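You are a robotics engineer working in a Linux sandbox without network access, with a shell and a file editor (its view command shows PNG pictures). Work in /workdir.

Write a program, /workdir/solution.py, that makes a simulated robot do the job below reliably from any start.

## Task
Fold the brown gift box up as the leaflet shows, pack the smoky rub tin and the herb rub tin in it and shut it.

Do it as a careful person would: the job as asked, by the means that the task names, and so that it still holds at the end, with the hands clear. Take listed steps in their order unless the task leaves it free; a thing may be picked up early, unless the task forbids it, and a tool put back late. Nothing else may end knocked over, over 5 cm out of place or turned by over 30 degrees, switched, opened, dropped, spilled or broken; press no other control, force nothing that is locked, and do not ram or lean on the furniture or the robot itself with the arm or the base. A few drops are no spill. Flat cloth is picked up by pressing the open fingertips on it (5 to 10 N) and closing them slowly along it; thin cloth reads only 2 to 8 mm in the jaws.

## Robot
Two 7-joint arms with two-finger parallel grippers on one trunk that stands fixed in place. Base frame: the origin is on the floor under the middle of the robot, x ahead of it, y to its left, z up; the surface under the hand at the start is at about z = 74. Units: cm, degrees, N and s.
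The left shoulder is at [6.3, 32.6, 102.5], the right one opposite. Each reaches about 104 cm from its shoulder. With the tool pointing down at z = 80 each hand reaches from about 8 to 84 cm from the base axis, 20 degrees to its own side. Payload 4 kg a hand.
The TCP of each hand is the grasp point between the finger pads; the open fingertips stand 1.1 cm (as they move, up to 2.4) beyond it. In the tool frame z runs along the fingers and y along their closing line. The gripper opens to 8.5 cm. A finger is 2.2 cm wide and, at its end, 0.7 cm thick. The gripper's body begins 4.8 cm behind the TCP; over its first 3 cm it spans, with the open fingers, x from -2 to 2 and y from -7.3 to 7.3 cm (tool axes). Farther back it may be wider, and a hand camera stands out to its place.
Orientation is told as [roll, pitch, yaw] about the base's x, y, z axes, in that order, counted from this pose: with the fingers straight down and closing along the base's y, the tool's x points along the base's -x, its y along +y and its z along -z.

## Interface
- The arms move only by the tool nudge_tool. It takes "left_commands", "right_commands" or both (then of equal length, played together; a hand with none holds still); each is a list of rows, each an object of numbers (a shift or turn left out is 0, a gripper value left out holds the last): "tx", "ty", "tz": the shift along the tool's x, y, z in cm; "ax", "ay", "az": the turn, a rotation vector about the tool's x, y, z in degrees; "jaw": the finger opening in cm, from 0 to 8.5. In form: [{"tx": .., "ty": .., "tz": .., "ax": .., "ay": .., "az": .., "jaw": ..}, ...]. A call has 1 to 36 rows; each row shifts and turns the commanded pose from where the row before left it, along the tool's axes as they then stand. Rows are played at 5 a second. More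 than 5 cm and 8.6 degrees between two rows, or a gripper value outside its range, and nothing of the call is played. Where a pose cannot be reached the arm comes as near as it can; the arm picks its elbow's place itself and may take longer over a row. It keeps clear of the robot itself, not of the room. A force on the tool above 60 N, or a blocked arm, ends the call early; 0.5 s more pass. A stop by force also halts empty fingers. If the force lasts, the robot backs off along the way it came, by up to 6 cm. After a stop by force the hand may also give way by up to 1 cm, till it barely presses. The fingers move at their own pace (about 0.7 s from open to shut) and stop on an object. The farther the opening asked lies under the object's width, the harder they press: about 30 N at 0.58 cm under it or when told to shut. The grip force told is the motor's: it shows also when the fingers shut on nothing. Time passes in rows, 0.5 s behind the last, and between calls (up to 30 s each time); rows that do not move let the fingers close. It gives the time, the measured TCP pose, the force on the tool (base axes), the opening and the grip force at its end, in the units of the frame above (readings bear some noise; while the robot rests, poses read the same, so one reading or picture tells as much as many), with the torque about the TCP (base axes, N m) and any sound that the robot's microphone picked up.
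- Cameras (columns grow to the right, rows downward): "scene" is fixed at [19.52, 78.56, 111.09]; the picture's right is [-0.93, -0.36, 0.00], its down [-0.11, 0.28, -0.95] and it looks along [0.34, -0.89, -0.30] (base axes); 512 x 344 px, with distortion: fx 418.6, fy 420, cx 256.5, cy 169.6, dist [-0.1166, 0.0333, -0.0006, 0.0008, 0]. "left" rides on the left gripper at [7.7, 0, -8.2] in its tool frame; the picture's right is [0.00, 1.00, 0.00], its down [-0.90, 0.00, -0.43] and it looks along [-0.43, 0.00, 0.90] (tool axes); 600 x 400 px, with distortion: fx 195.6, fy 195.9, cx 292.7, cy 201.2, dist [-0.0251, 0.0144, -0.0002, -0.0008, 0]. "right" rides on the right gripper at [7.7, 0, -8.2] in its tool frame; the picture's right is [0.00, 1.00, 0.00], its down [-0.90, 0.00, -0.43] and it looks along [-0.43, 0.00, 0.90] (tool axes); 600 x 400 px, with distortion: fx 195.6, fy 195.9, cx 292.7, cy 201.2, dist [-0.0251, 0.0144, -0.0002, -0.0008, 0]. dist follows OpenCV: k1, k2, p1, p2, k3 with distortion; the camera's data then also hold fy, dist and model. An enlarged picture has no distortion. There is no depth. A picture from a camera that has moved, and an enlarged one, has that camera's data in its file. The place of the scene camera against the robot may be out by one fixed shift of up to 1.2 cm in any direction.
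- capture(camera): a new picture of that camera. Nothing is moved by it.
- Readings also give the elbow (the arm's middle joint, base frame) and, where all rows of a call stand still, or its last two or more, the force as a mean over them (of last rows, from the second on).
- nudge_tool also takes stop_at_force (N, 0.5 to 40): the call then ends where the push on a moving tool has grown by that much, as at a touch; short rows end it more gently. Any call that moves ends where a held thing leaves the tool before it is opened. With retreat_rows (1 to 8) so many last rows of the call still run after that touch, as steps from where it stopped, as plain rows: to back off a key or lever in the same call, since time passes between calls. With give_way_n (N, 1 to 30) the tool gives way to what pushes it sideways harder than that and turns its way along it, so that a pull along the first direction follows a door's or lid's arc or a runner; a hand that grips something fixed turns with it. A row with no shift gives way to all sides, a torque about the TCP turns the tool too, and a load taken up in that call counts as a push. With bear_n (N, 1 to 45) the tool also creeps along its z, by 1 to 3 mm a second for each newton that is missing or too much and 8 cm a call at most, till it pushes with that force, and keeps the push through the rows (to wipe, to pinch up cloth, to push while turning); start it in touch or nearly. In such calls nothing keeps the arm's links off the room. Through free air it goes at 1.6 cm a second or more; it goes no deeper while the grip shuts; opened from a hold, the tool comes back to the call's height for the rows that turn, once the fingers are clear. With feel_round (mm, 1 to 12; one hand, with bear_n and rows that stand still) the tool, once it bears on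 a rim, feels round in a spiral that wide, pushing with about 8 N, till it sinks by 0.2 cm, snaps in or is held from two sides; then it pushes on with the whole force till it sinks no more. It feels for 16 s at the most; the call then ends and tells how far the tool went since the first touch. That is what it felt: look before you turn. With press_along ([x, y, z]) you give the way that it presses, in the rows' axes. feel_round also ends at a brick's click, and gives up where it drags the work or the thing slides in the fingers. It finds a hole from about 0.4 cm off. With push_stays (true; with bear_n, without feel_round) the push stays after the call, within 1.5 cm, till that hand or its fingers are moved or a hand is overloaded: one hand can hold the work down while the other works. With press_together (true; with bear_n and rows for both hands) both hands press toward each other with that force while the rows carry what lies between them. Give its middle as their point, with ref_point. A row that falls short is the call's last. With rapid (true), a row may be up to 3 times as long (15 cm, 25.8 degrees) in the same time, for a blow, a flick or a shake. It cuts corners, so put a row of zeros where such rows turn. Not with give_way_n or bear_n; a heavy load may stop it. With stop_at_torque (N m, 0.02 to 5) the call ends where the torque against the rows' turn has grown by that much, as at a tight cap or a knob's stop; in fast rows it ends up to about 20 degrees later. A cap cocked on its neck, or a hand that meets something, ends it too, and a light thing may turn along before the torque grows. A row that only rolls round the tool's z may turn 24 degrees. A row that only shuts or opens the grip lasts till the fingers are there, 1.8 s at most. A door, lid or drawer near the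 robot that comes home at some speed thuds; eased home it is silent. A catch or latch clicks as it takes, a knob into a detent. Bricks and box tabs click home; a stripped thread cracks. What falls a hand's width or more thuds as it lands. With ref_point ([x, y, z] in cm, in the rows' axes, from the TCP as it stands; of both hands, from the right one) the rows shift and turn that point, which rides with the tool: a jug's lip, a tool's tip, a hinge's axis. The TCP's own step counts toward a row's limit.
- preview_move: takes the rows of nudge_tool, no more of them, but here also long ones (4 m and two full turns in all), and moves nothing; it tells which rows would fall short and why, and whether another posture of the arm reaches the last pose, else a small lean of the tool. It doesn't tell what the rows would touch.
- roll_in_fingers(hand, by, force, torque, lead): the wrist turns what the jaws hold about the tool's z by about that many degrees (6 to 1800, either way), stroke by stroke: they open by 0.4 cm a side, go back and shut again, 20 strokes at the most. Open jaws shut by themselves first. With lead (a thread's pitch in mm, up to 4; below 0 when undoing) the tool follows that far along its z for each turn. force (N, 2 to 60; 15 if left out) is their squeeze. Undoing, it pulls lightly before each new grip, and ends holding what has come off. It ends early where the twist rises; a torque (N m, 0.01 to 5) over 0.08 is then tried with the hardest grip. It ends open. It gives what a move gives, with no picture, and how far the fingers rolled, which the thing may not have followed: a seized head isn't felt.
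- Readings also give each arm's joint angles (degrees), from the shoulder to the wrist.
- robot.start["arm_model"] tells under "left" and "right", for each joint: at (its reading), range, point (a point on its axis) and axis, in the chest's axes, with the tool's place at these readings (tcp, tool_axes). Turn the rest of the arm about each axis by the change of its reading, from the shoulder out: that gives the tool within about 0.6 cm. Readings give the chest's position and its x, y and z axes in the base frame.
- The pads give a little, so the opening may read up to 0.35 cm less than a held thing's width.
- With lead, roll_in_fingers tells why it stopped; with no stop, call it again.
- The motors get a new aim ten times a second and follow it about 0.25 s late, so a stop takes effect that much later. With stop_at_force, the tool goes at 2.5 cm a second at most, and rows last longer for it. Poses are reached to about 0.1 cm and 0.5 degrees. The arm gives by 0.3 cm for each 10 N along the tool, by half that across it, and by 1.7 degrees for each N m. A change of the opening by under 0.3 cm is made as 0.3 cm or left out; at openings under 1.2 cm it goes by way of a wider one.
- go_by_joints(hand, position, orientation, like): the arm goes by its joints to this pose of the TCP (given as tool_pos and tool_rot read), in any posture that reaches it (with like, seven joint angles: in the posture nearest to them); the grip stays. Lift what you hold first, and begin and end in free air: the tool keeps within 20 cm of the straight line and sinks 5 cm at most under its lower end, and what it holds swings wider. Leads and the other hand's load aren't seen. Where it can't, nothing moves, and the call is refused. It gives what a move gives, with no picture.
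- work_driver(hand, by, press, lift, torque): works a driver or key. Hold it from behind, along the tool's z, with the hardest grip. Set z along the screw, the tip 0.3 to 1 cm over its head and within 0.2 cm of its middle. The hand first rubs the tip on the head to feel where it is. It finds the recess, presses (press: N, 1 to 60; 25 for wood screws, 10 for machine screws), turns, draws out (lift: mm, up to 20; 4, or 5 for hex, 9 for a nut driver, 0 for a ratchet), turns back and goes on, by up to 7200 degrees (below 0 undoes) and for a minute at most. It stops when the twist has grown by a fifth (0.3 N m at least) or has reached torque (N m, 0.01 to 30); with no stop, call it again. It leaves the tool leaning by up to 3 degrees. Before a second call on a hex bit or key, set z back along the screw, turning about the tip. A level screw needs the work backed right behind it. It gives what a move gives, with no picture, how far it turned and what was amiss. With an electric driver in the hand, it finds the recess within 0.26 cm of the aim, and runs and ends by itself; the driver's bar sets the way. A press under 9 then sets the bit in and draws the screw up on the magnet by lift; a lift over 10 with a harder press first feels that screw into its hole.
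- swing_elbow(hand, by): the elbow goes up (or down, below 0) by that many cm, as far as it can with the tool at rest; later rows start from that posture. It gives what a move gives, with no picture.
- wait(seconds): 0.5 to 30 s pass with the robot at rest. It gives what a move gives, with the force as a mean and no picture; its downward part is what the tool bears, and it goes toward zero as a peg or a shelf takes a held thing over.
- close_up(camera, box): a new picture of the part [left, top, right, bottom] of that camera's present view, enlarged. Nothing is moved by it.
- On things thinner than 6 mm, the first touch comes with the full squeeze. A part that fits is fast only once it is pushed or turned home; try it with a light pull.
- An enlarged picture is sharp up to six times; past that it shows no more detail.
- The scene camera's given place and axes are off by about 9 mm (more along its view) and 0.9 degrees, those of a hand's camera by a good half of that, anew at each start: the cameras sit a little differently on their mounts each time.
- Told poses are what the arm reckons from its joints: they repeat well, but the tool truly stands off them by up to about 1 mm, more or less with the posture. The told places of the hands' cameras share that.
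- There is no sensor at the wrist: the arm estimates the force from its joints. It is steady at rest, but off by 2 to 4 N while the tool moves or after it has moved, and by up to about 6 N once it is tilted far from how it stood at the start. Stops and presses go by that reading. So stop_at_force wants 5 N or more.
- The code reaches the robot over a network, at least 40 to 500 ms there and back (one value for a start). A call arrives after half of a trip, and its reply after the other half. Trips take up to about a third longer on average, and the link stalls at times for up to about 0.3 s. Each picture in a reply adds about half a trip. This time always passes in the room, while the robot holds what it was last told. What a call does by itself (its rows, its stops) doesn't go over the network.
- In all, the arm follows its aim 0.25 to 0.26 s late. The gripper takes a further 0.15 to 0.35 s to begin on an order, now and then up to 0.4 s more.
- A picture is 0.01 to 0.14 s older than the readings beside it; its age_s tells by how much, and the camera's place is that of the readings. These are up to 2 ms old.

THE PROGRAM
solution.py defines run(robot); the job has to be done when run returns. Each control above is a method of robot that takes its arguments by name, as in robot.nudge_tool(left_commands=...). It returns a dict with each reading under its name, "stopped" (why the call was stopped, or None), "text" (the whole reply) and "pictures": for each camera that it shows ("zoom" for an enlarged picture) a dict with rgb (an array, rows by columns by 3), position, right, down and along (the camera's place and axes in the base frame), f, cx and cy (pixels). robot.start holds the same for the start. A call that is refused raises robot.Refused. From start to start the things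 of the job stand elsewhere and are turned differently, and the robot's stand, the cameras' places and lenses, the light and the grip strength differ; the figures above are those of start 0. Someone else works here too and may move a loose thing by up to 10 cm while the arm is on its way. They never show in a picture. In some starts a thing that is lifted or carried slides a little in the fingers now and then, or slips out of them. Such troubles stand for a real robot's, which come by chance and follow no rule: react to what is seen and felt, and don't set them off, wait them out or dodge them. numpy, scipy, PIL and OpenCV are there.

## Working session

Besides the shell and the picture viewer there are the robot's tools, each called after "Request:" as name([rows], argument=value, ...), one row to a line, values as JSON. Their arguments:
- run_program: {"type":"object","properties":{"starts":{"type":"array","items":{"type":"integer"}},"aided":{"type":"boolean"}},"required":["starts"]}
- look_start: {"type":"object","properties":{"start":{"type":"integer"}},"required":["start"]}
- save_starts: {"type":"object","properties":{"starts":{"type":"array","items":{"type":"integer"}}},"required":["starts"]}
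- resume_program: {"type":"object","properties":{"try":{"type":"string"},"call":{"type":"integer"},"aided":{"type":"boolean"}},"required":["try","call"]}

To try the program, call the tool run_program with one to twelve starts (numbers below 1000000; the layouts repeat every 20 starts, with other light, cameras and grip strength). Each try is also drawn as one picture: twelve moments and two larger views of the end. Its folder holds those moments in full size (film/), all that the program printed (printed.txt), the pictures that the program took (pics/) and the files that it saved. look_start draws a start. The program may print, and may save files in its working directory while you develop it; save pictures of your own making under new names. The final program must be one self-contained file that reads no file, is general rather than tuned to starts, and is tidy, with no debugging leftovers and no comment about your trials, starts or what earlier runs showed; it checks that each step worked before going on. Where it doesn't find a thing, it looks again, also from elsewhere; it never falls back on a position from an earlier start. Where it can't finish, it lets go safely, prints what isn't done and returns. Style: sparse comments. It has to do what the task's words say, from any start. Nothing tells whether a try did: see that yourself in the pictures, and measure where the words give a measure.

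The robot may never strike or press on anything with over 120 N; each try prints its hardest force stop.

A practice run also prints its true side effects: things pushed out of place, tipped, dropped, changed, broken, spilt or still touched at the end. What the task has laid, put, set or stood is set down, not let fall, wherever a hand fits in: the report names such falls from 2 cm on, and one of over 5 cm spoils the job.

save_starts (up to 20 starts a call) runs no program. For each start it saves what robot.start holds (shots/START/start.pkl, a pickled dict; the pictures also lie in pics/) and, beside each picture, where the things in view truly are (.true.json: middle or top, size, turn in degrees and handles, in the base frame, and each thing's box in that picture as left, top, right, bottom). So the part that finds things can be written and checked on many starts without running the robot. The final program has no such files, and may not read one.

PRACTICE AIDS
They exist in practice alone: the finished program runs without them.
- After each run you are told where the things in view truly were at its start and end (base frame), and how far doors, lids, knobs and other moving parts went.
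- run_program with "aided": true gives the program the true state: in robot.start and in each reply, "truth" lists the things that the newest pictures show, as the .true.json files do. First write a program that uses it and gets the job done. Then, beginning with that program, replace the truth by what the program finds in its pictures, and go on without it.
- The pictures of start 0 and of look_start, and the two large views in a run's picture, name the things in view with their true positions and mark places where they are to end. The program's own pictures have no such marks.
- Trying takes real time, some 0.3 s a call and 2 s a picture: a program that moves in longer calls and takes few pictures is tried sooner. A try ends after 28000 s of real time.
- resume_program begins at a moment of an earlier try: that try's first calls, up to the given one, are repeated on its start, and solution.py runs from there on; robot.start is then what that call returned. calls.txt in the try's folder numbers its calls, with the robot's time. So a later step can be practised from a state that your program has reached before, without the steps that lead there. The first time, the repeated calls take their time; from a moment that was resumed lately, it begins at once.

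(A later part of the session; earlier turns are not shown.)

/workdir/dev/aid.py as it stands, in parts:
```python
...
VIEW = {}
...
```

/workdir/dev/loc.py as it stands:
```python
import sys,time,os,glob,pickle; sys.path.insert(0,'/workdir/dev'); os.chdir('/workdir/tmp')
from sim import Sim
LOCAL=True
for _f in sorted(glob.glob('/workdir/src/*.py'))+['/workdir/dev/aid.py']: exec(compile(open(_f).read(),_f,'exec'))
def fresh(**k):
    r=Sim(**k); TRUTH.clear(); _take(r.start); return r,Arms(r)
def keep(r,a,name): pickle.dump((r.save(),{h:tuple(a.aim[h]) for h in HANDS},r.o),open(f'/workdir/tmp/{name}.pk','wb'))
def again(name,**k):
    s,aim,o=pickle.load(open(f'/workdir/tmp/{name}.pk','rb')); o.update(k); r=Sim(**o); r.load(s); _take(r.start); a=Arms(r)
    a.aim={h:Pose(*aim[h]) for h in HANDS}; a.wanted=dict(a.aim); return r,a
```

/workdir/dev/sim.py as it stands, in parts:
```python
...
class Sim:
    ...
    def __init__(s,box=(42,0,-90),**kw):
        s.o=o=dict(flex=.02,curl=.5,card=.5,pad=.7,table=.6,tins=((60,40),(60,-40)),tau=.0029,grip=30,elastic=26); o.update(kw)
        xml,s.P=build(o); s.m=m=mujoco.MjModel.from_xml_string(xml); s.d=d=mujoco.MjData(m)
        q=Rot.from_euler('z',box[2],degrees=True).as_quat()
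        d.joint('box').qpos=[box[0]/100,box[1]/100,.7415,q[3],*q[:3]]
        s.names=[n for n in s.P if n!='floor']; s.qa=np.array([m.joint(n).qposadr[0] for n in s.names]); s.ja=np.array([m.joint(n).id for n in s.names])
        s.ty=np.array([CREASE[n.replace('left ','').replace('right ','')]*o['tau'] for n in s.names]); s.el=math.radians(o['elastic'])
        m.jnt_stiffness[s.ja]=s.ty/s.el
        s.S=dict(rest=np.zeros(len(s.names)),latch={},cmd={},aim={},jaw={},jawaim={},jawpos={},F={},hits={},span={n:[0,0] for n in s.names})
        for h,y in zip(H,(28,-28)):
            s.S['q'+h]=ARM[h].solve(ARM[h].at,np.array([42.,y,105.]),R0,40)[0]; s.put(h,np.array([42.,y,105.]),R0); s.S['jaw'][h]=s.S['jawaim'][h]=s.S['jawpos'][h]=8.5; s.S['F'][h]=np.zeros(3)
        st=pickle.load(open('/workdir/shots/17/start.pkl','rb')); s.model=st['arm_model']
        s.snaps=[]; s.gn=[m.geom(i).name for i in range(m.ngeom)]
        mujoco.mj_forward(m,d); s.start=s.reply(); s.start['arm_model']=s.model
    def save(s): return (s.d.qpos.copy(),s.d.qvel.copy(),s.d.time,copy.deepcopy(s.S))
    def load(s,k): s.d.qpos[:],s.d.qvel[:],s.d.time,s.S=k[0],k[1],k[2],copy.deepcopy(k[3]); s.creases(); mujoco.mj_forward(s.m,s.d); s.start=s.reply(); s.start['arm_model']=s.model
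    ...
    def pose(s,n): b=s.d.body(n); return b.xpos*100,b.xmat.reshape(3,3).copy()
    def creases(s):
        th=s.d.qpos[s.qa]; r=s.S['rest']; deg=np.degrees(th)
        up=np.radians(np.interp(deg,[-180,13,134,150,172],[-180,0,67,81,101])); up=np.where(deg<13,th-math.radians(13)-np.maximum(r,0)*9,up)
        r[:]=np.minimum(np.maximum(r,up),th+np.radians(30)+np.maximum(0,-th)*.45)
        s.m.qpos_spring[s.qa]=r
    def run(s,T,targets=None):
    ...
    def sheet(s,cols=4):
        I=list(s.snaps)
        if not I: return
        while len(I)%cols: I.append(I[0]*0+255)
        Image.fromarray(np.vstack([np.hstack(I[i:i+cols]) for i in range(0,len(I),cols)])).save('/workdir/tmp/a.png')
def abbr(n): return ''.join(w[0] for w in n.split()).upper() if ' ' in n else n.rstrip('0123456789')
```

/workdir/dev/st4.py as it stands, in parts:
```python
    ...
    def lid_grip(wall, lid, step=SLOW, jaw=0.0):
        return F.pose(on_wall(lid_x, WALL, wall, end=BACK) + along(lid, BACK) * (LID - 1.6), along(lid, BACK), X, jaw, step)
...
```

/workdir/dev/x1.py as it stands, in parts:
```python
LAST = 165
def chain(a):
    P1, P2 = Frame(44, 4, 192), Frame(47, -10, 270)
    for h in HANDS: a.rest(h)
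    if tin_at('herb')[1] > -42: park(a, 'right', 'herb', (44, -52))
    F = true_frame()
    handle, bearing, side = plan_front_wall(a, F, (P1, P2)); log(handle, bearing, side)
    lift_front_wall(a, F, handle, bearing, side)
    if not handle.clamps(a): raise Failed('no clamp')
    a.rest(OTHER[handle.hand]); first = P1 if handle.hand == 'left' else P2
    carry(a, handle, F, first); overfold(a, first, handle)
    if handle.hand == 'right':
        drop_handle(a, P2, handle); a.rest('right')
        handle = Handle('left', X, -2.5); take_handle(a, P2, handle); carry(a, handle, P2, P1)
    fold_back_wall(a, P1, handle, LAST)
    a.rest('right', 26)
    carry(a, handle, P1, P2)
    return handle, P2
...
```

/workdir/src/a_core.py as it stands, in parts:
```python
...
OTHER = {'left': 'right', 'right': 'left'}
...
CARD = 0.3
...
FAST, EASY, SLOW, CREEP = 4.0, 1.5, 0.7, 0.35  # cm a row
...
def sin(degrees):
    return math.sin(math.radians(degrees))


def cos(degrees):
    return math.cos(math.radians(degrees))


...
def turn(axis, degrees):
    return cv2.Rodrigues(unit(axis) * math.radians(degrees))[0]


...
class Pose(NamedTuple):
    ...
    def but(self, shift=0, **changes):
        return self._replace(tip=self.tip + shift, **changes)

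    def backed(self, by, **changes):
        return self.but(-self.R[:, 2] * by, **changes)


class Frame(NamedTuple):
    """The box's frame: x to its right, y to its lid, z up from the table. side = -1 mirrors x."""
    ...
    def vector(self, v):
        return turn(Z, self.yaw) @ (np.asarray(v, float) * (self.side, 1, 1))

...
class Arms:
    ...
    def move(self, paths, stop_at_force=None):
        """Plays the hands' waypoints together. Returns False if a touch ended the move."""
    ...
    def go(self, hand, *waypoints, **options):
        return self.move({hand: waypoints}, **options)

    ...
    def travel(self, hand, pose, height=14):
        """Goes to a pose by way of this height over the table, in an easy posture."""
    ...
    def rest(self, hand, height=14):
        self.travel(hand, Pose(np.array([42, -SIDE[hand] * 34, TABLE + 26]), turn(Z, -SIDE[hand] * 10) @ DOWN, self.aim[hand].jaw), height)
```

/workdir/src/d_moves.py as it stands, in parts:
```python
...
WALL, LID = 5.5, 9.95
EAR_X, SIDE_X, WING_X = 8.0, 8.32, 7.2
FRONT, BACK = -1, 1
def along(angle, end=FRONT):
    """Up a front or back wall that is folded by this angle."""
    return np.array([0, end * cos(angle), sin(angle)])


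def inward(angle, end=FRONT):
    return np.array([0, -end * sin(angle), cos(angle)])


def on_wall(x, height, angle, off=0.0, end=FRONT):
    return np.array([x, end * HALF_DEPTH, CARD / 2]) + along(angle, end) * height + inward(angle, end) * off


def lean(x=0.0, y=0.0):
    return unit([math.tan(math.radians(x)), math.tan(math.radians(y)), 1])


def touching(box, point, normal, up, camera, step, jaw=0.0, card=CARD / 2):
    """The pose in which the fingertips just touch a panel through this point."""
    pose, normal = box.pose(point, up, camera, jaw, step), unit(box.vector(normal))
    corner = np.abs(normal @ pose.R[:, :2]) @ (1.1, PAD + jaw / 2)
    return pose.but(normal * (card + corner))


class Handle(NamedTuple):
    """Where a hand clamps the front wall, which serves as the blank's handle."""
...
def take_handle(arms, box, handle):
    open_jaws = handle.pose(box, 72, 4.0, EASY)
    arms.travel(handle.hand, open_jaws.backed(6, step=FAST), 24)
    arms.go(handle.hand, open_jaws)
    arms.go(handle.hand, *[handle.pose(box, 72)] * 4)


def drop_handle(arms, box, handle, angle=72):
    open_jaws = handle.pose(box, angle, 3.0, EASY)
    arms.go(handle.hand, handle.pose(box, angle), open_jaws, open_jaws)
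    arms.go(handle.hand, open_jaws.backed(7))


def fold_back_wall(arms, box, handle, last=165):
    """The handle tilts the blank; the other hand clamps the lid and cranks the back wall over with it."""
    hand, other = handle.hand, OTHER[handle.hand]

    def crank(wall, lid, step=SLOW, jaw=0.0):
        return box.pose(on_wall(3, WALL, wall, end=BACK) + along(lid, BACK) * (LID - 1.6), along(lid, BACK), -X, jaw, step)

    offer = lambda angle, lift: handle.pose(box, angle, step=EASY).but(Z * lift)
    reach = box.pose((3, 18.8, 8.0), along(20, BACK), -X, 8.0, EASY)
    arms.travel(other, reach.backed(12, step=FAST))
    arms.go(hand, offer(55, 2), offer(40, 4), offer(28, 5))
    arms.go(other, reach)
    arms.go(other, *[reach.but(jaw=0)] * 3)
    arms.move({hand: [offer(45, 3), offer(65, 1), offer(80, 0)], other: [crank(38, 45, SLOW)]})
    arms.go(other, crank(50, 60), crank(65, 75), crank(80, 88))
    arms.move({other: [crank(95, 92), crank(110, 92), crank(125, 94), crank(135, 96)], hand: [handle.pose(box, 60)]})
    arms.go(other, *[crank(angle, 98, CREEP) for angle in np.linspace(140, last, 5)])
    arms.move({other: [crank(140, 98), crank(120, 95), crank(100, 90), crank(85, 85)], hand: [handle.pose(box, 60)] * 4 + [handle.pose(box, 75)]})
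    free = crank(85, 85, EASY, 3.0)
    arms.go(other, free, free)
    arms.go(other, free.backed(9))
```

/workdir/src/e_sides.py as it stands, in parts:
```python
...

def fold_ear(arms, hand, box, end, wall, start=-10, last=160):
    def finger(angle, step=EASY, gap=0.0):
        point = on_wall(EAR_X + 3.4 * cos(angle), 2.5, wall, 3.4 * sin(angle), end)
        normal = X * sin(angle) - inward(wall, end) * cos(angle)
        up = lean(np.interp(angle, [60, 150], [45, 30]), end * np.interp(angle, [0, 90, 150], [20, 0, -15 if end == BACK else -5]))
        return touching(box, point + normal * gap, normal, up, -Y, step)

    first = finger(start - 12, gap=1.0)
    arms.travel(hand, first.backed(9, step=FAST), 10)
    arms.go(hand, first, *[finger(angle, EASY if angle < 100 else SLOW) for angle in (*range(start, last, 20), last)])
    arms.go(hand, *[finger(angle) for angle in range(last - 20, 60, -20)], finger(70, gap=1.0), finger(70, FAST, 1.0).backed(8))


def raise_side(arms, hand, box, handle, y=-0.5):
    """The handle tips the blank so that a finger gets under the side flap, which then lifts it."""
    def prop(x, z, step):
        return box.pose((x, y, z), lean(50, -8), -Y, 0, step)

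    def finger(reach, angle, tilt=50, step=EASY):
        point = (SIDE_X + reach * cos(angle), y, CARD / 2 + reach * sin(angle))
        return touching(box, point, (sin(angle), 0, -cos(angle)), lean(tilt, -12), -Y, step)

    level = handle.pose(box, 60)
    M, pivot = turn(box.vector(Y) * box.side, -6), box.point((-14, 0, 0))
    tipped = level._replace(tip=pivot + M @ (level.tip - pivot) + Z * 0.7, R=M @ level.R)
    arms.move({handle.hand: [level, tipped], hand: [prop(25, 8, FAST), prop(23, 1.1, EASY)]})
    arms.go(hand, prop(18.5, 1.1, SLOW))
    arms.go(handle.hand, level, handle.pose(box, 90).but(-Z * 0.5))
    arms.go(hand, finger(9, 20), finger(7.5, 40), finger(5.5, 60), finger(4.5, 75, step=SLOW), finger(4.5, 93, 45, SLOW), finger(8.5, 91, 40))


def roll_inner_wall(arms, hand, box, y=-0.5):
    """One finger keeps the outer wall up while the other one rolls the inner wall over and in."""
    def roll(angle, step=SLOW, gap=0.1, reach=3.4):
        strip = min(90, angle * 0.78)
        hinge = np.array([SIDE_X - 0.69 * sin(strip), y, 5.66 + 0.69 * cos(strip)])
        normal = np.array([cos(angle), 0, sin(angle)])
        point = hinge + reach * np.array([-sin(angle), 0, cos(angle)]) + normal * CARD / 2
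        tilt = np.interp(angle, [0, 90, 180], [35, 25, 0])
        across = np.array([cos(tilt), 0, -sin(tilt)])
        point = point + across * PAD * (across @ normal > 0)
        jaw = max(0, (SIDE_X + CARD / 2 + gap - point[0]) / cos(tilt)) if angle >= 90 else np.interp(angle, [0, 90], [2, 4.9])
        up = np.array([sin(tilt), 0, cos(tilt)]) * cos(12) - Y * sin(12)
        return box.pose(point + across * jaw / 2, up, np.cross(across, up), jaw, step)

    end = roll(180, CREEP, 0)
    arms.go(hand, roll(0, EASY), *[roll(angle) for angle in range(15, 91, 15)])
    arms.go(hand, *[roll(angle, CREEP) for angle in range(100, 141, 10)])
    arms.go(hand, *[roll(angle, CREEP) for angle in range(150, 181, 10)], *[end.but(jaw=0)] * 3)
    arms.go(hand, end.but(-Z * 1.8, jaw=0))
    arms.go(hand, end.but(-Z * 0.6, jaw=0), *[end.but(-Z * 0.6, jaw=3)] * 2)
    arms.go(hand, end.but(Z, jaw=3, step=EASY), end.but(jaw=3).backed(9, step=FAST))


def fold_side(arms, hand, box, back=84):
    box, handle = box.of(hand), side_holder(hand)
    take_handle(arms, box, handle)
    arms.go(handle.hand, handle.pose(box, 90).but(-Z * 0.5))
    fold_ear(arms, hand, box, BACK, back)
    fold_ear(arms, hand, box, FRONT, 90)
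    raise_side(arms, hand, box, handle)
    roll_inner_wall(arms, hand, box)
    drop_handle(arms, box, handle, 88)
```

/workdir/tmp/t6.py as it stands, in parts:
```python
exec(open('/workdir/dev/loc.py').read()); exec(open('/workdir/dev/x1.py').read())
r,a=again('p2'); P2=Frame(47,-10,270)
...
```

```bash
cd /workdir
python3 - <<'EOF'
s=open('src/d_moves.py').read()
a=s.index("def fold_back_wall")
s=s[:a]+'''def lid_grip(box, x, wall, lid, step=SLOW, jaw=0.0, depth=1.8):
    """Jaws over the tuck and on the lid; both angles are taken from the table."""
    return box.pose(on_wall(x, WALL, wall, end=BACK) + along(lid, BACK) * (LID - depth), along(lid, BACK), -X, jaw, step)


def fold_back_wall(arms, box, handle):
    """The handle offers the lid; the other hand clamps it and cranks the back wall over with it."""
    hand, other = handle.hand, OTHER[handle.hand]
    crank = lambda *args: lid_grip(box, 3, *args)
    offer = lambda angle, lift: handle.pose(box, angle, step=EASY).but(Z * lift)
    clamp = box.pose((3, 18.6, 8.0), along(18, BACK), -X, 0.0, EASY)
    reach = clamp.backed(1.4, jaw=8.0)
    arms.travel(other, reach.backed(12, step=FAST))
    arms.go(hand, offer(55, 2), offer(40, 4), offer(28, 5))
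    arms.go(other, reach)
    arms.go(other, *[clamp] * 3)
    arms.move({hand: [offer(45, 3), offer(65, 1), offer(80, 0)], other: [crank(38, 45)]})
    arms.go(other, crank(50, 60), crank(65, 75), crank(80, 88))
    arms.move({other: [crank(95, 92), crank(110, 92), crank(125, 94), crank(135, 96)], hand: [handle.pose(box, 60)]})
    arms.go(other, crank(150, 98), crank(162, 98, CREEP), crank(162, 98, CREEP).but(-Z * 2.4))
    arms.move({other: [crank(140, 98), crank(120, 95), crank(100, 85), crank(90, 70)], hand: [handle.pose(box, 60)] * 8 + [handle.pose(box, 75)]})
    free = crank(90, 70, EASY, 3.0)
    arms.go(other, free, free)
    arms.go(other, free.backed(9))
'''
s=s.replace("""    open_jaws = handle.pose(box, 72, 4.0, EASY)""","""    open_jaws = handle.pose(box, 76, 4.0, EASY).but(box.vector(-Y * 0.5))""").replace("*[handle.pose(box, 72)] * 4","*[handle.pose(box, 76)] * 4")
open('src/d_moves.py','w').write(s)
s=open('src/e_sides.py').read()
a=s.index("def fold_ear"); b=s.index("def raise_side")
s=s[:a]+'''def fold_ear(arms, hand, box, end, last=162):
    """The back ears stand bent outward by the overfold, and their wall gives way to the push."""
    start, give = (-40, 12) if end == BACK else (0, 0)

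    def finger(angle, step=EASY, gap=0.0):
        wall = 90 + give * min(0, cos(angle))
        point = on_wall(EAR_X + 3.4 * cos(angle), 2.2, wall, 3.4 * sin(angle), end)
        normal = X * sin(angle) - inward(wall, end) * cos(angle)
        up = lean(np.interp(angle, [60, 150], [45, 30]), np.interp(angle, [0, 90, 150], [20, 0, -15] if end == BACK else [-6, 0, 5]))
        return touching(box, point + normal * gap, normal, up, -Y, step)

    first = finger(start - 15, gap=0.8)
    arms.travel(hand, first.backed(9, step=FAST), 10)
    arms.go(hand, first, *[finger(angle, EASY if angle < 100 else SLOW) for angle in (*range(start, last - 5, 20), last)])
    arms.go(hand, *[finger(angle) for angle in range(last - 20, 60, -20)], finger(70, gap=1.0), finger(70, FAST, 1.0).backed(8))


'''+s[b:]
s=s.replace("level = handle.pose(box, 60)","level = handle.pose(box, 80)").replace("turn(box.vector(Y) * box.side, -6), box.point((-14, 0, 0))","turn(box.vector(Y) * box.side, -7), box.point((-SIDE_X, 0, 0))").replace("(level.tip - pivot) + Z * 0.7","(level.tip - pivot) + Z * 0.2")
s=s.replace("def fold_side(arms, hand, box, back=84)","def fold_side(arms, hand, box)").replace("box, BACK, back)","box, BACK)").replace("box, FRONT, 90)","box, FRONT)")
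open('src/e_sides.py','w').write(s)
s=open('dev/x1.py').read().replace("fold_back_wall(a, P1, handle, LAST)","fold_back_wall(a, P1, handle)").replace("Frame(47, -10, 270)","Frame(48, -10, 270)")
open('dev/x1.py','w').write(s)
s=open('dev/sim.py').read()
s=s.replace("up=np.where(deg<13,th-math.radians(13)-np.maximum(r,0)*9,up)","up=np.where(r<0,np.minimum(up,th-math.radians(13)+r*.0-.6),up)")
open('dev/sim.py','w').write(s)
EOF
cat > tmp/t5.py <<'EOF'
exec(open('/workdir/dev/loc.py').read()); exec(open('/workdir/dev/x1.py').read())
r,a=fresh(box=(44,5,272),tins=((50,32),(34,-50)))
handle,P2=chain(a); keep(r,a,'p2')
VIEW.update({k: (((60,50),), dict(at=(5, 0, 5), half=16)) for k in ('fold_ear1','fold_ear3')})
drop_handle(a,P2,Handle('left',X,-2.5))
fold_side(a,'right',P2); keep(r,a,'s1')
a.rest('right', 26); a.rest('left', 26)
fold_side(a,'left',P2); a.rest('right', 26); a.rest('left', 26); keep(r,a,'s2')
r.sheet(4)
EOF
time python3 tmp/t5.py | cut -c1-190 | tail -52
```

```text
over3 42s FW=70 L:w0.24 R:w0.21  | 
foldbackwall1 46s FW=39 BW=-10 L=-6 ROW=-3 LOW=-3 box(44.1,4.1,5.9) -168 t11 R:w7.94  | 
foldbackwall2 48s   | 
foldbackwall3 50s FW=30 BW=0 L=15 box(44.2,3.9,5.1) -167 t2 R:w0.28  | Rspring:TF=0 Rpad:lid=8 Rpad2:lid=7 Rpad2:TF=9
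foldbackwall4 52s FW=80 BW=35 L=10 ROW=-1 LOW=0 box(44.2,4.0,0.0) -168 t0  | Rpad:lid=7 Rpad2:lid=7 Rpad2:TF=8
foldbackwall5 56s BW=77 L=12  | Rpad:lid=6 Rpad2:lid=6 Rpad2:TF=8
foldbackwall6 59s FW=60 BW=131 L=-33 RBE=-3 LBE=-3 R:F-3,-1,5  | Rpad:lid=6 Rpad2:lid=6 Rpad2:TF=8
foldbackwall7 62s BW=175 L=-78 RBE=-90 LBE=-90 R:F-3,4,22 e1.0  | Rpad:lid=7 Rpad2:lid=7 Rpad2:TF=8
foldbackwall8 67s FW=75 BW=88 L=-18 RBE=-20 LBE=-20 R:F0,0,-1  | Rpad:lid=7 Rpad2:lid=8 Rpad2:TF=8
foldbackwall9 68s BW=94 TF=-2 R:w2.82  | Rpad:lid=6 Rpad2:lid=7 Rpad2:TF=7
foldbackwall10 70s BW=103 L=-12 TF=0  | Rpad2:TF=0 Rpad:TF=0
carr1 79s FW=70 box(48.0,-9.8,0.0) -90 t0  | 
drophand1 80s FW=59 L:w2.82  | 
drophand2 81s   | 
takehand1 86s  L:w3.86  | 
takehand2 88s FW=76 L:w0.26  | 
foldside1 89s FW=90 L:F0,-1,13  | 
foldear1 97s BW=131 L=-37 ROW=-10 RWT=5 RIW=3 RBE=15 RLW=7 LOW=3 box(47.6,-8.0,0.4) -88 t3 L:F-14,37,4 e1.4 R:F14,-49,16 w0.54 e2.0 q7=-172  | Lpad2:FW=33 R-LIMIT7=173 Rpad:RBE=38 Lcoupler:l
foldear2 99s BW=101 L=-14 ROW=0 RWT=-0 RIW=0 RBE=-20 RLW=-0 LOW=0 box(48.0,-9.1,0.0) -90 t0 L:F0,0,2 R:F0,0,0 w0.39  | Lpad2:FW=31 Lcoupler:lid=6 Rpalm:RLW=33 Rcoupler:RLW=11 Rspring:RLW=9 R
foldear3 106s BW=115 L=-6 RFE=150 RLW=-57 R:q7=-173  | Rpad:RFE=3 Rbox2:RLW=5 R-LIMIT7=173 Lcoupler:lid=1
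foldear4 108s BW=102 L=-13 RFE=81 RLW=-2 R:w0.16  | Lcoupler:lid=1 Rbox2:RLW=2 Rpad:RFE=2
raisside1 110s FW=78 ROW=-3 LOW=2 LWT=2 box(47.9,-8.8,1.2) -90 t6  | 
raisside2 112s FW=75 RWT=2 RIW=2 box(47.9,-8.5,0.9) -89 t5 R:w0.78  | Rpad:RIW=1
raisside3 114s FW=90 ROW=0 RWT=8 RIW=12 LOW=-1 box(48.0,-8.9,0.1) -90 t0 R:w0.32  | Rpad:RIW=1 Rfollower:RIW=5
raisside4 118s ROW=3 RWT=34 RIW=27 LWT=-0 R:w0.71  | Rfollower:RIW=14 Rpad:RIW=5
rollinnewall1 121s  R:w4.61 q7=-170  | 
rollinnewall2 123s  R:w3.18 q7=-175  | R-LIMIT7=175
rollinnewall3 125s RFE=88 box(48.0,-9.5,0.0) -90 t0 L:F-1,-11,1 R:F1,11,-1 w0.23 q7=-175  | R-LIMIT7=175 Rpad2:RFE=27 Rpad:RFE=16
rollinnewall4 127s FW=92 R:F4,10,30 e1.3 q7=-174  | R-LIMIT7=174 Rpad:RFE=16 Rpad2:RFE=26
rollinnewall5 130s FW=89 RFE=81 L:F0,0,0 R:F0,0,0 w2.85 q7=-174  | R-LIMIT7=174 Rpad:RFE=16 Rpad2:RFE=24
rollinnewall6 132s  R:q7=-174  | R-LIMIT7=174
drophand1 133s FW=66 box(48.8,-9.4,0.0) -91 t0 L:w2.82 R:q7=-174  | 
drophand2 134s FW=59 box(49.0,-9.2,0.0) -92 t0 R:q7=-174  | 
takehand1 146s  R:w3.87  | R-LIMIT7=174
takehand2 148s FW=75 box(48.2,-9.0,0.0) -90 t0 R:w0.26  | Rspring:RFE=0
foldside1 149s FW=89 RFE=76 R:F1,1,15 e0.6  | Rspring:RFE=2
foldear1 157s BW=152 L=-66 ROW=6 RFE=81 RBE=-67 LOW=-3 LBE=-27 LLW=17 box(47.9,-9.7,0.9) -90 t6 L:F12,38,22 w0.51 e1.7 R:F-9,-22,8 e1.0  | Rspring:RFE=7 L-LIMIT7=174 Lpad:LBE=21 Rcoupler:lid
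foldear2 159s BW=100 L=-14 ROW=3 RFE=78 RBE=-20 LOW=-0 LBE=-20 LLW=13 box(48.0,-9.2,0.0) -90 t0 L:F0,0,0 w0.63 q7=172 R:F-1,1,2  | Rpad2:FW=30 Lcoupler:lid=37 Rdriver:lid=5 Rcoupler:lid=5 Rd
foldear3 166s BW=91 L=-17 RFE=80 LFE=163 LLW=80 L:w0.74  | Rspring:RFE=3 L-LIMIT7=173 Lpad:LFE=2 Lbox2:LLW=2
foldear4 168s BW=102 L=-13 LFE=94 LLW=37 L:w0.57 q7=174  | Rspring:RFE=0 Lpad:LFE=2 Lbox2:LLW=1 L-LIMIT7=174
raisside1 170s FW=76 ROW=6 RFE=77 LOW=-3 box(47.9,-9.5,1.3) -90 t8 L:w0.80 q7=175  | L-LIMIT7=175 Rspring:RFE=1
raisside2 172s RFE=74 LOW=6 LWT=5 LIW=4 L:q7=172  | L-LIMIT7=172 Rspring:RFE=3 Lfollower:LIW=1
raisside3 174s FW=90 ROW=3 RFE=81 LOW=14 LWT=10 LIW=10 box(48.0,-9.4,0.0) -90 t0 L:w0.38 q7=172  | Rspring:RFE=1 Lfollower:LIW=1
raisside4 178s BW=86 L=-16 ROW=6 LOW=89 LWT=1 LIW=-11 LBE=-63 LLW=66 box(48.1,-9.3,0.8) -90 t5 L:w0.60 R:F0,-5,6  | Lfollower:LIW=1 Lpad:LIW=5 Lpad:LWT=4 Lcoupler:LIW=0 Lpad:LOW=8
rollinnewall1 181s ROW=3 LWT=53 LIW=41 LBE=-65 box(48.0,-9.7,0.0) -90 t0 L:F0,6,5 w4.73 R:F0,-5,-1  | Lpad:LIW=9 Lpad:LOW=8
rollinnewall2 183s L=-9 LWT=72 LIW=69 L:w3.32  | Lpad:LOW=8 Lpad:LIW=1 Lbox2:LLW=1
rollinnewall3 185s BW=83 L=-4 LWT=66 LIW=114 LFE=90 LBE=-60 LLW=80 L:w0.85  | Lbox2:LLW=8 Lpad:LOW=13 Lpad:LIW=9 Lpad2:LOW=22 Lpad2:LIW=23
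rollinnewall4 187s L=-0 LWT=63 LIW=117 L:F0,7,45 e1.9  | Lbox2:LLW=20 Lpad:LOW=16 Lpad2:LOW=23 Lpad:LIW=11 Lpad2:LIW=20
rollinnewall5 190s L=4 LWT=69 LIW=95 LBE=-54 LLW=76 L:F-4,0,14 w2.85 e0.7  | Lbox2:LLW=21 Lpad:LOW=15 Lpad2:LOW=20 Lpad:LIW=10 Lpad2:LIW=21
rollinnewall6 192s BW=93 L=-14 LOW=46 LWT=48 LIW=74 LFE=94 LBE=-39 LLW=66 L:F0,0,-1  | Lbox2:LLW=15 Lpad:LIW=2
drophand1 193s FW=79 LFE=96 R:w2.82  | 
drophand2 194s FW=77 L=-16  | 
real	0m33.248s
user	0m33.122s
sys	0m0.087s
```

```bash
cd /workdir && python3 - <<'EOF'
s=open('dev/sim.py').read()
a=s.index("        up=np.radians(np.interp(deg"); b=s.index("        s.m.qpos_spring[s.qa]=r")
s=s[:a]+"""        g=lambda d:np.radians(np.interp(d,[13,134,150,163,172],[0,67,81,91,99],left=0))
        up=np.where(deg>13,g(deg),np.minimum(0,th-math.radians(45))); dn=np.where(deg<-13,-g(-deg),np.maximum(0,th+math.radians(30)))
        r[:]=np.minimum(np.maximum(r,up),dn)
"""+s[b:]
s=s.replace("    def save(s)","    def set(s,**k):\n        for n,v in k.items():\n            i=[abbr(x) if ' ' in x else 'L' for x in s.names].index(n); s.S['rest'][i]=s.d.qpos[s.qa[i]]=math.radians(v)\n        s.run(.5)\n    def save(s)")
open('dev/sim.py','w').write(s)
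s=open('src/e_sides.py').read()
s=s.replace("on_wall(EAR_X + 3.4 * cos(angle), 2.2, wall, 3.4 * sin(angle), end)","on_wall(EAR_X + 3.6 * cos(angle), 1.5, wall, 3.6 * sin(angle), end)").replace("(-40, 12) if","(-40, 8) if")
open('src/e_sides.py','w').write(s)
s=open('src/d_moves.py').read()
s=s.replace("crank(162, 98, CREEP).but(-Z * 2.4)","crank(162, 98, CREEP).but(-Z * 2.2)")
open('src/d_moves.py','w').write(s)
EOF
cat > tmp/t6.py <<'EOF'
exec(open('/workdir/dev/loc.py').read()); exec(open('/workdir/dev/x1.py').read())
r,a=again('p2'); P2=Frame(48,-10,270); r.set(BW=float(sys.argv[1]),L=-22,RBE=-39,LBE=-39)
VIEW.update({k: (((60,50),), dict(at=(5, 0, 5), half=16)) for k in ('fold_ear1','fold_ear3')})
drop_handle(a,P2,Handle('left',X,-2.5))
fold_side(a,'right',P2); keep(r,a,'s1')
a.rest('right', 26); a.rest('left', 26)
fold_side(a,'left',P2); a.rest('right', 26); a.rest('left', 26); keep(r,a,'s2')
r.sheet(4)
EOF
time python3 tmp/t6.py 90 | cut -c1-190 | tail -52
```

```text
drophand1 80s FW=59 BW=87 L=-25 RBE=-39 LBE=-39 box(48.2,-9.8,0.0) -90 t0 L:F0,0,0 w2.82 R:F0,0,0 w2.85  | 
drophand2 82s   | 
takehand1 87s  L:w3.86  | 
takehand2 88s FW=76 L:w0.26  | 
foldside1 90s FW=90 L:F0,-1,13  | 
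foldear1 98s BW=81 RBE=156 L:F1,1,4 R:w0.17 q7=-172  | R-LIMIT7=173 Rpad2:RBE=1 Rpad:RBE=6
foldear2 100s BW=88 RBE=85 R:w0.75  | Rpad:RBE=2
foldear3 107s RFE=157 R:w0.60 q7=-173  | Rpad:RFE=4 R-LIMIT7=173
foldear4 109s RFE=87 R:w0.10  | Rpad:RFE=4
raisside1 112s FW=77 ROW=-3 LOW=2 box(47.9,-9.4,1.2) -90 t6 R:w0.39  | 
raisside2 113s ROW=-5 RWT=8 RIW=12 LOW=-1 box(48.0,-8.9,0.8) -89 t4  | Rpad:RIW=2 Rfollower:RIW=9
raisside3 115s FW=89 ROW=1 RWT=2 RIW=18 box(48.1,-9.2,0.1) -89 t1 L:F0,7,3 R:F0,-7,2 w0.59  | Rfollower:RIW=10 Rpad:RIW=2
raisside4 119s ROW=7 RWT=37 RIW=28 box(48.0,-9.5,0.0) -90 t0 L:F0,0,0 R:F0,0,0 w0.78  | Rfollower:RIW=17 Rpad:RIW=10
rollinnewall1 122s  R:w4.62 q7=-170  | 
rollinnewall2 124s  R:w3.18 q7=-175  | R-LIMIT7=175
rollinnewall3 126s RFE=89 R:F0,5,0 w0.21 q7=-175  | R-LIMIT7=175 Rpad:RFE=13 Rpad2:RFE=25
rollinnewall4 128s FW=91 BW=90 R:F1,4,31 e1.3 q7=-174  | R-LIMIT7=174 Rpad:RFE=13 Rpad2:RFE=24 Rpad:RBE=10
rollinnewall5 131s FW=89 BW=87 RFE=87 R:F0,0,0 w2.85 q7=-174  | R-LIMIT7=174 Rpad:RFE=13 Rpad2:RFE=22 Rpad:RBE=8
rollinnewall6 133s  R:q7=-175  | R-LIMIT7=175
drophand1 134s FW=65 box(48.7,-9.8,0.0) -91 t1 L:w2.82 R:q7=-175  | 
drophand2 135s FW=59 R:q7=-175  | 
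takehand1 147s  R:w3.87  | R-LIMIT7=175
takehand2 149s FW=75 box(48.2,-9.5,0.0) -90 t0 R:w0.26  | 
foldside1 150s FW=89 R:F1,1,15 e0.6  | 
foldear1 158s BW=77 LBE=157 L:w0.73 R:F1,-1,4  | L-LIMIT7=173 Lpad2:LBE=1 Lpad:LBE=3
foldear2 160s BW=88 LBE=88 L:q7=172  | Lpad:LBE=2
foldear3 168s LFE=161  | L-LIMIT7=172 Lpad:LFE=3
foldear4 170s LFE=91 L:q7=173  | Lpad:LFE=4 L-LIMIT7=173
raisside1 172s FW=76 box(47.9,-9.7,1.2) -90 t7 L:w0.30 q7=175  | L-LIMIT7=175
raisside2 174s RFE=85 LOW=29 LWT=-24 LIW=-28 L:w0.56 q7=172  | L-LIMIT7=172 Lfollower:LIW=3 Rspring:RFE=1
raisside3 175s FW=90 RFE=87 LOW=26 LWT=-0 LIW=-3 box(48.0,-9.6,0.0) -90 t0 L:w0.32 q7=172  | Rspring:RFE=2 Lfollower:LIW=2
raisside4 179s LOW=88 LWT=8 LIW=2 LBE=90 box(48.1,-9.5,0.2) -90 t2 L:w0.55  | Lfollower:LIW=1 Lcoupler:LIW=1 Lpad:LOW=6 Lpad:LWT=4 Lpad:LIW=1
rollinnewall1 182s LOW=90 LWT=51 LIW=44 box(48.0,-9.8,0.0) -90 t0 L:w4.74 R:F-1,-4,-1  | Lpad:LIW=1 Lpad:LWT=1 Lpad:LOW=26
rollinnewall2 185s LWT=74 LIW=67 L:w3.30  | Lpad:LOW=7 Lpad:LIW=1
rollinnewall3 187s LWT=72 LIW=109 L:w0.88  | Lpad:LOW=10 Lpad:LIW=8 Lpad2:LOW=23 Lpad2:LIW=23
rollinnewall4 188s LWT=102 LIW=79 L:F1,5,30 e1.3 click | Lpad:LOW=10 Lpad2:LOW=20 Lpad:LIW=8 Lpad2:LIW=23
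rollinnewall5 192s LWT=91 LIW=87 L:F0,0,0 w2.84  | Lpad:LOW=11 Lpad2:LOW=18 Lpad:LIW=8 Lpad2:LIW=24
rollinnewall6 193s   | 
drophand1 194s FW=83 R:w2.82  | 
drophand2 196s   | 
real	0m17.513s
user	0m17.651s
sys	0m0.030s
```

```bash
cd /workdir
python3 - <<'EOF'
s=open('dev/sim.py').read()
s=s.replace("tau=.0029,","tau=.0072,")
s=s.replace("        s.m.qpos_spring[s.qa]=r","""        M=s.S.setdefault('most',np.zeros(len(r))); M[:]=np.maximum(M,np.maximum(np.abs(th),np.abs(r)*1.75+.23)); el=np.maximum(.23,M-g(np.degrees(M)))
        s.m.jnt_stiffness[s.ja]=s.ty/el; s.m.qpos_spring[s.qa]=r""")
s=s.replace("s.S['rest'][i]=s.d.qpos[s.qa[i]]=math.radians(v)","s.S['rest'][i]=s.d.qpos[s.qa[i]]=math.radians(v); s.S['most'][i]=0")
open('dev/sim.py','w').write(s)
s=open('src/e_sides.py').read()
a=s.index("def raise_side"); b=s.index("def roll_inner_wall")
s=s[:a]+'''def raise_side(arms, hand, box, handle, y=-1.0):
    """The handle tips the blank so that the fingers get under the side flap, which they then lift."""
    def wedge(x, z, step):
        return box.pose((x, y, z), lean(56, -8), -X, 0, step)

    def finger(reach, angle, tilt, roll=0, step=EASY):
        point = (SIDE_X + reach * cos(angle), y, CARD / 2 + reach * sin(angle))
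        up = lean(tilt, -14)
        return touching(box, point, (sin(angle), 0, -cos(angle)), up, turn(up, -roll) @ -X, step)

    level = handle.pose(box, 80)
    M, pivot = turn(box.vector(Y) * box.side, -7.5), box.point((-SIDE_X, 0, 0))
    tipped = level._replace(tip=pivot + M @ (level.tip - pivot) + Z * 0.2, R=M @ level.R)
    arms.move({handle.hand: [level, tipped], hand: [wedge(25, 8, FAST), wedge(22.5, 1.25, EASY)]})
    arms.go(hand, wedge(17.8, 1.25, SLOW))
    arms.go(handle.hand, level, handle.pose(box, 90).but(-Z * 0.5))
    arms.go(hand, finger(9.2, 22, 56), finger(8.8, 40, 56), finger(6, 55, 56), finger(4.5, 72, 52), finger(4.5, 92, 45, 0, SLOW))
    arms.go(hand, finger(4.5, 88, 45, 45), finger(4.5, 88, 45, 90), finger(8.5, 91, 40, 90))


'''+s[b:]
s=s.replace("def roll_inner_wall(arms, hand, box, y=-0.5)","def roll_inner_wall(arms, hand, box, y=-1.0)").replace("* cos(12) - Y * sin(12)","* cos(14) - Y * sin(14)").replace("np.cross(across, up), jaw, step)","np.cross(up, across), jaw, step)")
s=s.replace("return touching(box, point + normal * gap, normal, up, -Y, step)","return touching(box, point + normal * gap, normal, up, turn(up, -25) @ -Y, step)")
open('src/e_sides.py','w').write(s)
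EOF
sed -i "s/^r.sheet(4)//; s/^drop_handle/VIEW.update({k: (((0,8),(90,8)), dict(at=(7, 0, 8), half=17)) for k in ('raise_side2','raise_side5','roll_inner_wall1','roll_inner_wall4')})\ndrop_handle/; s/keep(r,a,'s1')/keep(r,a,'s1'); r.sheet(4)/" tmp/t6.py
sed -i '/^VIEW/,$d' tmp/t5.py; python3 tmp/t5.py | cut -c1-150 | tail -11;  python3 tmp/t6.py 90 | cut -c1-190 | tail -52
```

```text
foldbackwall1 46s FW=36 BW=-2 box(44.1,4.0,5.6) -168 t8 R:w7.94  | 
foldbackwall2 48s   | 
foldbackwall3 50s FW=29 BW=5 L=11 box(44.2,3.9,5.0) -167 t1 R:w0.28  | Rpad:lid=10 Rspring:TF=1 Rpad2:TF=12 Rpad2:lid=6
foldbackwall4 52s FW=84 BW=27 L=16 box(44.2,4.2,0.3) -168 t3  | Rpad:lid=8 Rpad2:lid=8 Rpad2:TF=9
foldbackwall5 56s FW=81 BW=77 L=12 box(44.2,4.1,0.1) -168 t1  | Rpad:lid=6 Rpad2:lid=7 Rpad2:TF=8
foldbackwall6 59s FW=60 BW=129 L=-31 R:F-4,-2,6  | Rpad:lid=10 Rpad2:lid=6 Rpad2:TF=8
foldbackwall7 62s BW=173 L=-76 RBE=-90 LBE=-90 R:F-3,3,20 e0.9  | Rpad:lid=9 Rpad2:lid=8 Rpad2:TF=8
foldbackwall8 67s FW=76 BW=90 L=-22 RBE=-43 LBE=-43 R:F0,1,-1  | Rpad:lid=7 Rpad2:lid=8 Rpad2:TF=7
foldbackwall9 68s BW=98 L=-36 R:w2.83  | Rpad:lid=5 Rpad2:lid=8 Rpad2:TF=7
foldbackwall10 70s BW=96  | 
carr1 78s FW=70 box(48.0,-9.8,0.0) -90 t0  | 
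drophand1 80s FW=59 BW=87 L=-23 RBE=-39 LBE=-39 box(48.2,-9.8,0.0) -90 t0 L:F0,0,0 w2.82 R:F0,0,0 w2.85  | 
drophand2 82s   | 
takehand1 86s  L:w3.86  | 
takehand2 88s FW=76 L:w0.25  | 
foldside1 89s FW=90 L:F0,-1,13  | 
foldear1 97s BW=80 RBE=151 L:F2,1,4 R:w0.38  | Rfollower:RBE=1 Rpad:RBE=3 R-LIMIT7=172
foldear2 100s BW=87 RBE=82 R:w0.56 q7=171  | Rpad:RBE=2
foldear3 109s RFE=157 R:q7=-175  | R-LIMIT7=175 Rpad:RFE=3
foldear4 111s RFE=86 R:w0.07  | R-LIMIT7=173 Rpad:RFE=3
raisside1 114s FW=76 LOW=2 box(48.0,-9.3,1.1) -89 t5 R:w0.67 q7=-171  | R-LIMIT7=172
raisside2 116s FW=79 LOW=-0 box(48.0,-8.7,0.9) -88 t2 R:q7=-171  | Rpad:RIW=7
raisside3 117s FW=90 box(48.0,-9.6,0.0) -90 t0 R:q7=-171  | Rpad:RIW=11
raisside4 120s  R:w0.37 q7=-173  | R-LIMIT7=173
raisside5 124s  R:w0.73 q5=-174 q7=-173  | R-UNREACH=3 R-LIMIT7=173 R-LIMIT5=173
rollinnewall1 127s  R:w4.64 q5=-174 q7=-173  | R-UNREACH=9 R-LIMIT5=173 R-LIMIT7=173
rollinnewall2 129s  R:w3.18 q5=-174 q7=-173  | R-UNREACH=13 R-LIMIT5=173 R-LIMIT7=173
rollinnewall3 131s RFE=90 L:F0,-4,0 R:w0.22 q5=-174 q7=-173  | R-UNREACH=16 R-LIMIT5=173 R-LIMIT7=173 Rpad:RFE=13 Rpad2:RFE=24
rollinnewall4 133s FW=92 R:F4,4,30 e1.3 q5=-174 q7=-173  | R-UNREACH=16 R-LIMIT5=173 R-LIMIT7=173 Rpad:RFE=14 Rpad2:RFE=22
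rollinnewall5 136s FW=89 RFE=86 R:F0,0,0 w2.85 q5=-174 q7=-173  | R-UNREACH=16 R-LIMIT5=173 R-LIMIT7=173 Rpad:RFE=13 Rpad2:RFE=16
rollinnewall6 138s  R:q5=-174 q7=-173  | R-UNREACH=18 R-LIMIT5=173 R-LIMIT7=173
drophand1 139s FW=65 box(48.7,-9.8,0.1) -91 t1 L:w2.82 R:q5=-174 q7=-173  | 
drophand2 140s FW=59 R:q5=-174 q7=-173  | 
takehand1 152s  R:w3.87  | R-UNREACH=20 R-LIMIT5=173 R-LIMIT7=173
takehand2 154s FW=75 box(48.2,-9.6,0.0) -90 t0 R:w0.26  | 
foldside1 155s FW=89 R:F1,1,15 e0.6  | 
foldear1 163s BW=76 LBE=156 L:w0.28 R:F1,-1,4  | Lfollower:LBE=1 Lpad:LBE=3
foldear2 166s BW=88 LBE=86 L:w0.76  | Lpad:LBE=2
foldear3 173s LFE=161  | Lpad:LFE=3
foldear4 176s LFE=90 L:w0.14  | Lpad:LFE=2
raisside1 179s FW=75 ROW=4 box(47.9,-10.0,1.1) -90 t7 L:w0.77  | 
raisside2 180s FW=80 ROW=-1 RFE=48 LOW=5 LWT=5 LIW=5 box(48.1,-11.4,0.8) -93 t5 L:F2,10,2 w0.59 R:F-1,-9,2  | Lpad:LIW=11 Rspring:RFE=8
raisside3 182s FW=89 RFE=78 LOW=2 LWT=2 box(48.2,-11.1,0.3) -92 t2 L:e0.6 R:F0,-19,8 e0.8  | Rspring:RFE=4 Lpad:LIW=12
raisside4 185s LOW=5 LWT=28 LIW=114 box(48.0,-10.3,0.0) -90 t0 L:F0,1,1 R:F0,-1,0  | Lpad:LIW=23
raisside5 188s LOW=-0 LWT=9 LIW=58 L:w0.73  | Lpad:LIW=6
rollinnewall1 192s  L:w4.64  | 
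rollinnewall2 194s  L:w3.18  | 
rollinnewall3 196s  L:w0.22  | Lpad:LFE=10 Lpad2:LFE=22
rollinnewall4 198s FW=92 L:F4,-2,30 e1.3  | Lpad:LFE=12 Lpad2:LFE=21
rollinnewall5 201s FW=89 L:F0,0,0 w2.85  | Lpad:LFE=12 Lpad2:LFE=15
rollinnewall6 202s   | 
drophand1 204s FW=65 box(48.7,-10.1,0.1) -89 t1 R:w2.82  | 
drophand2 205s FW=59  | 
```

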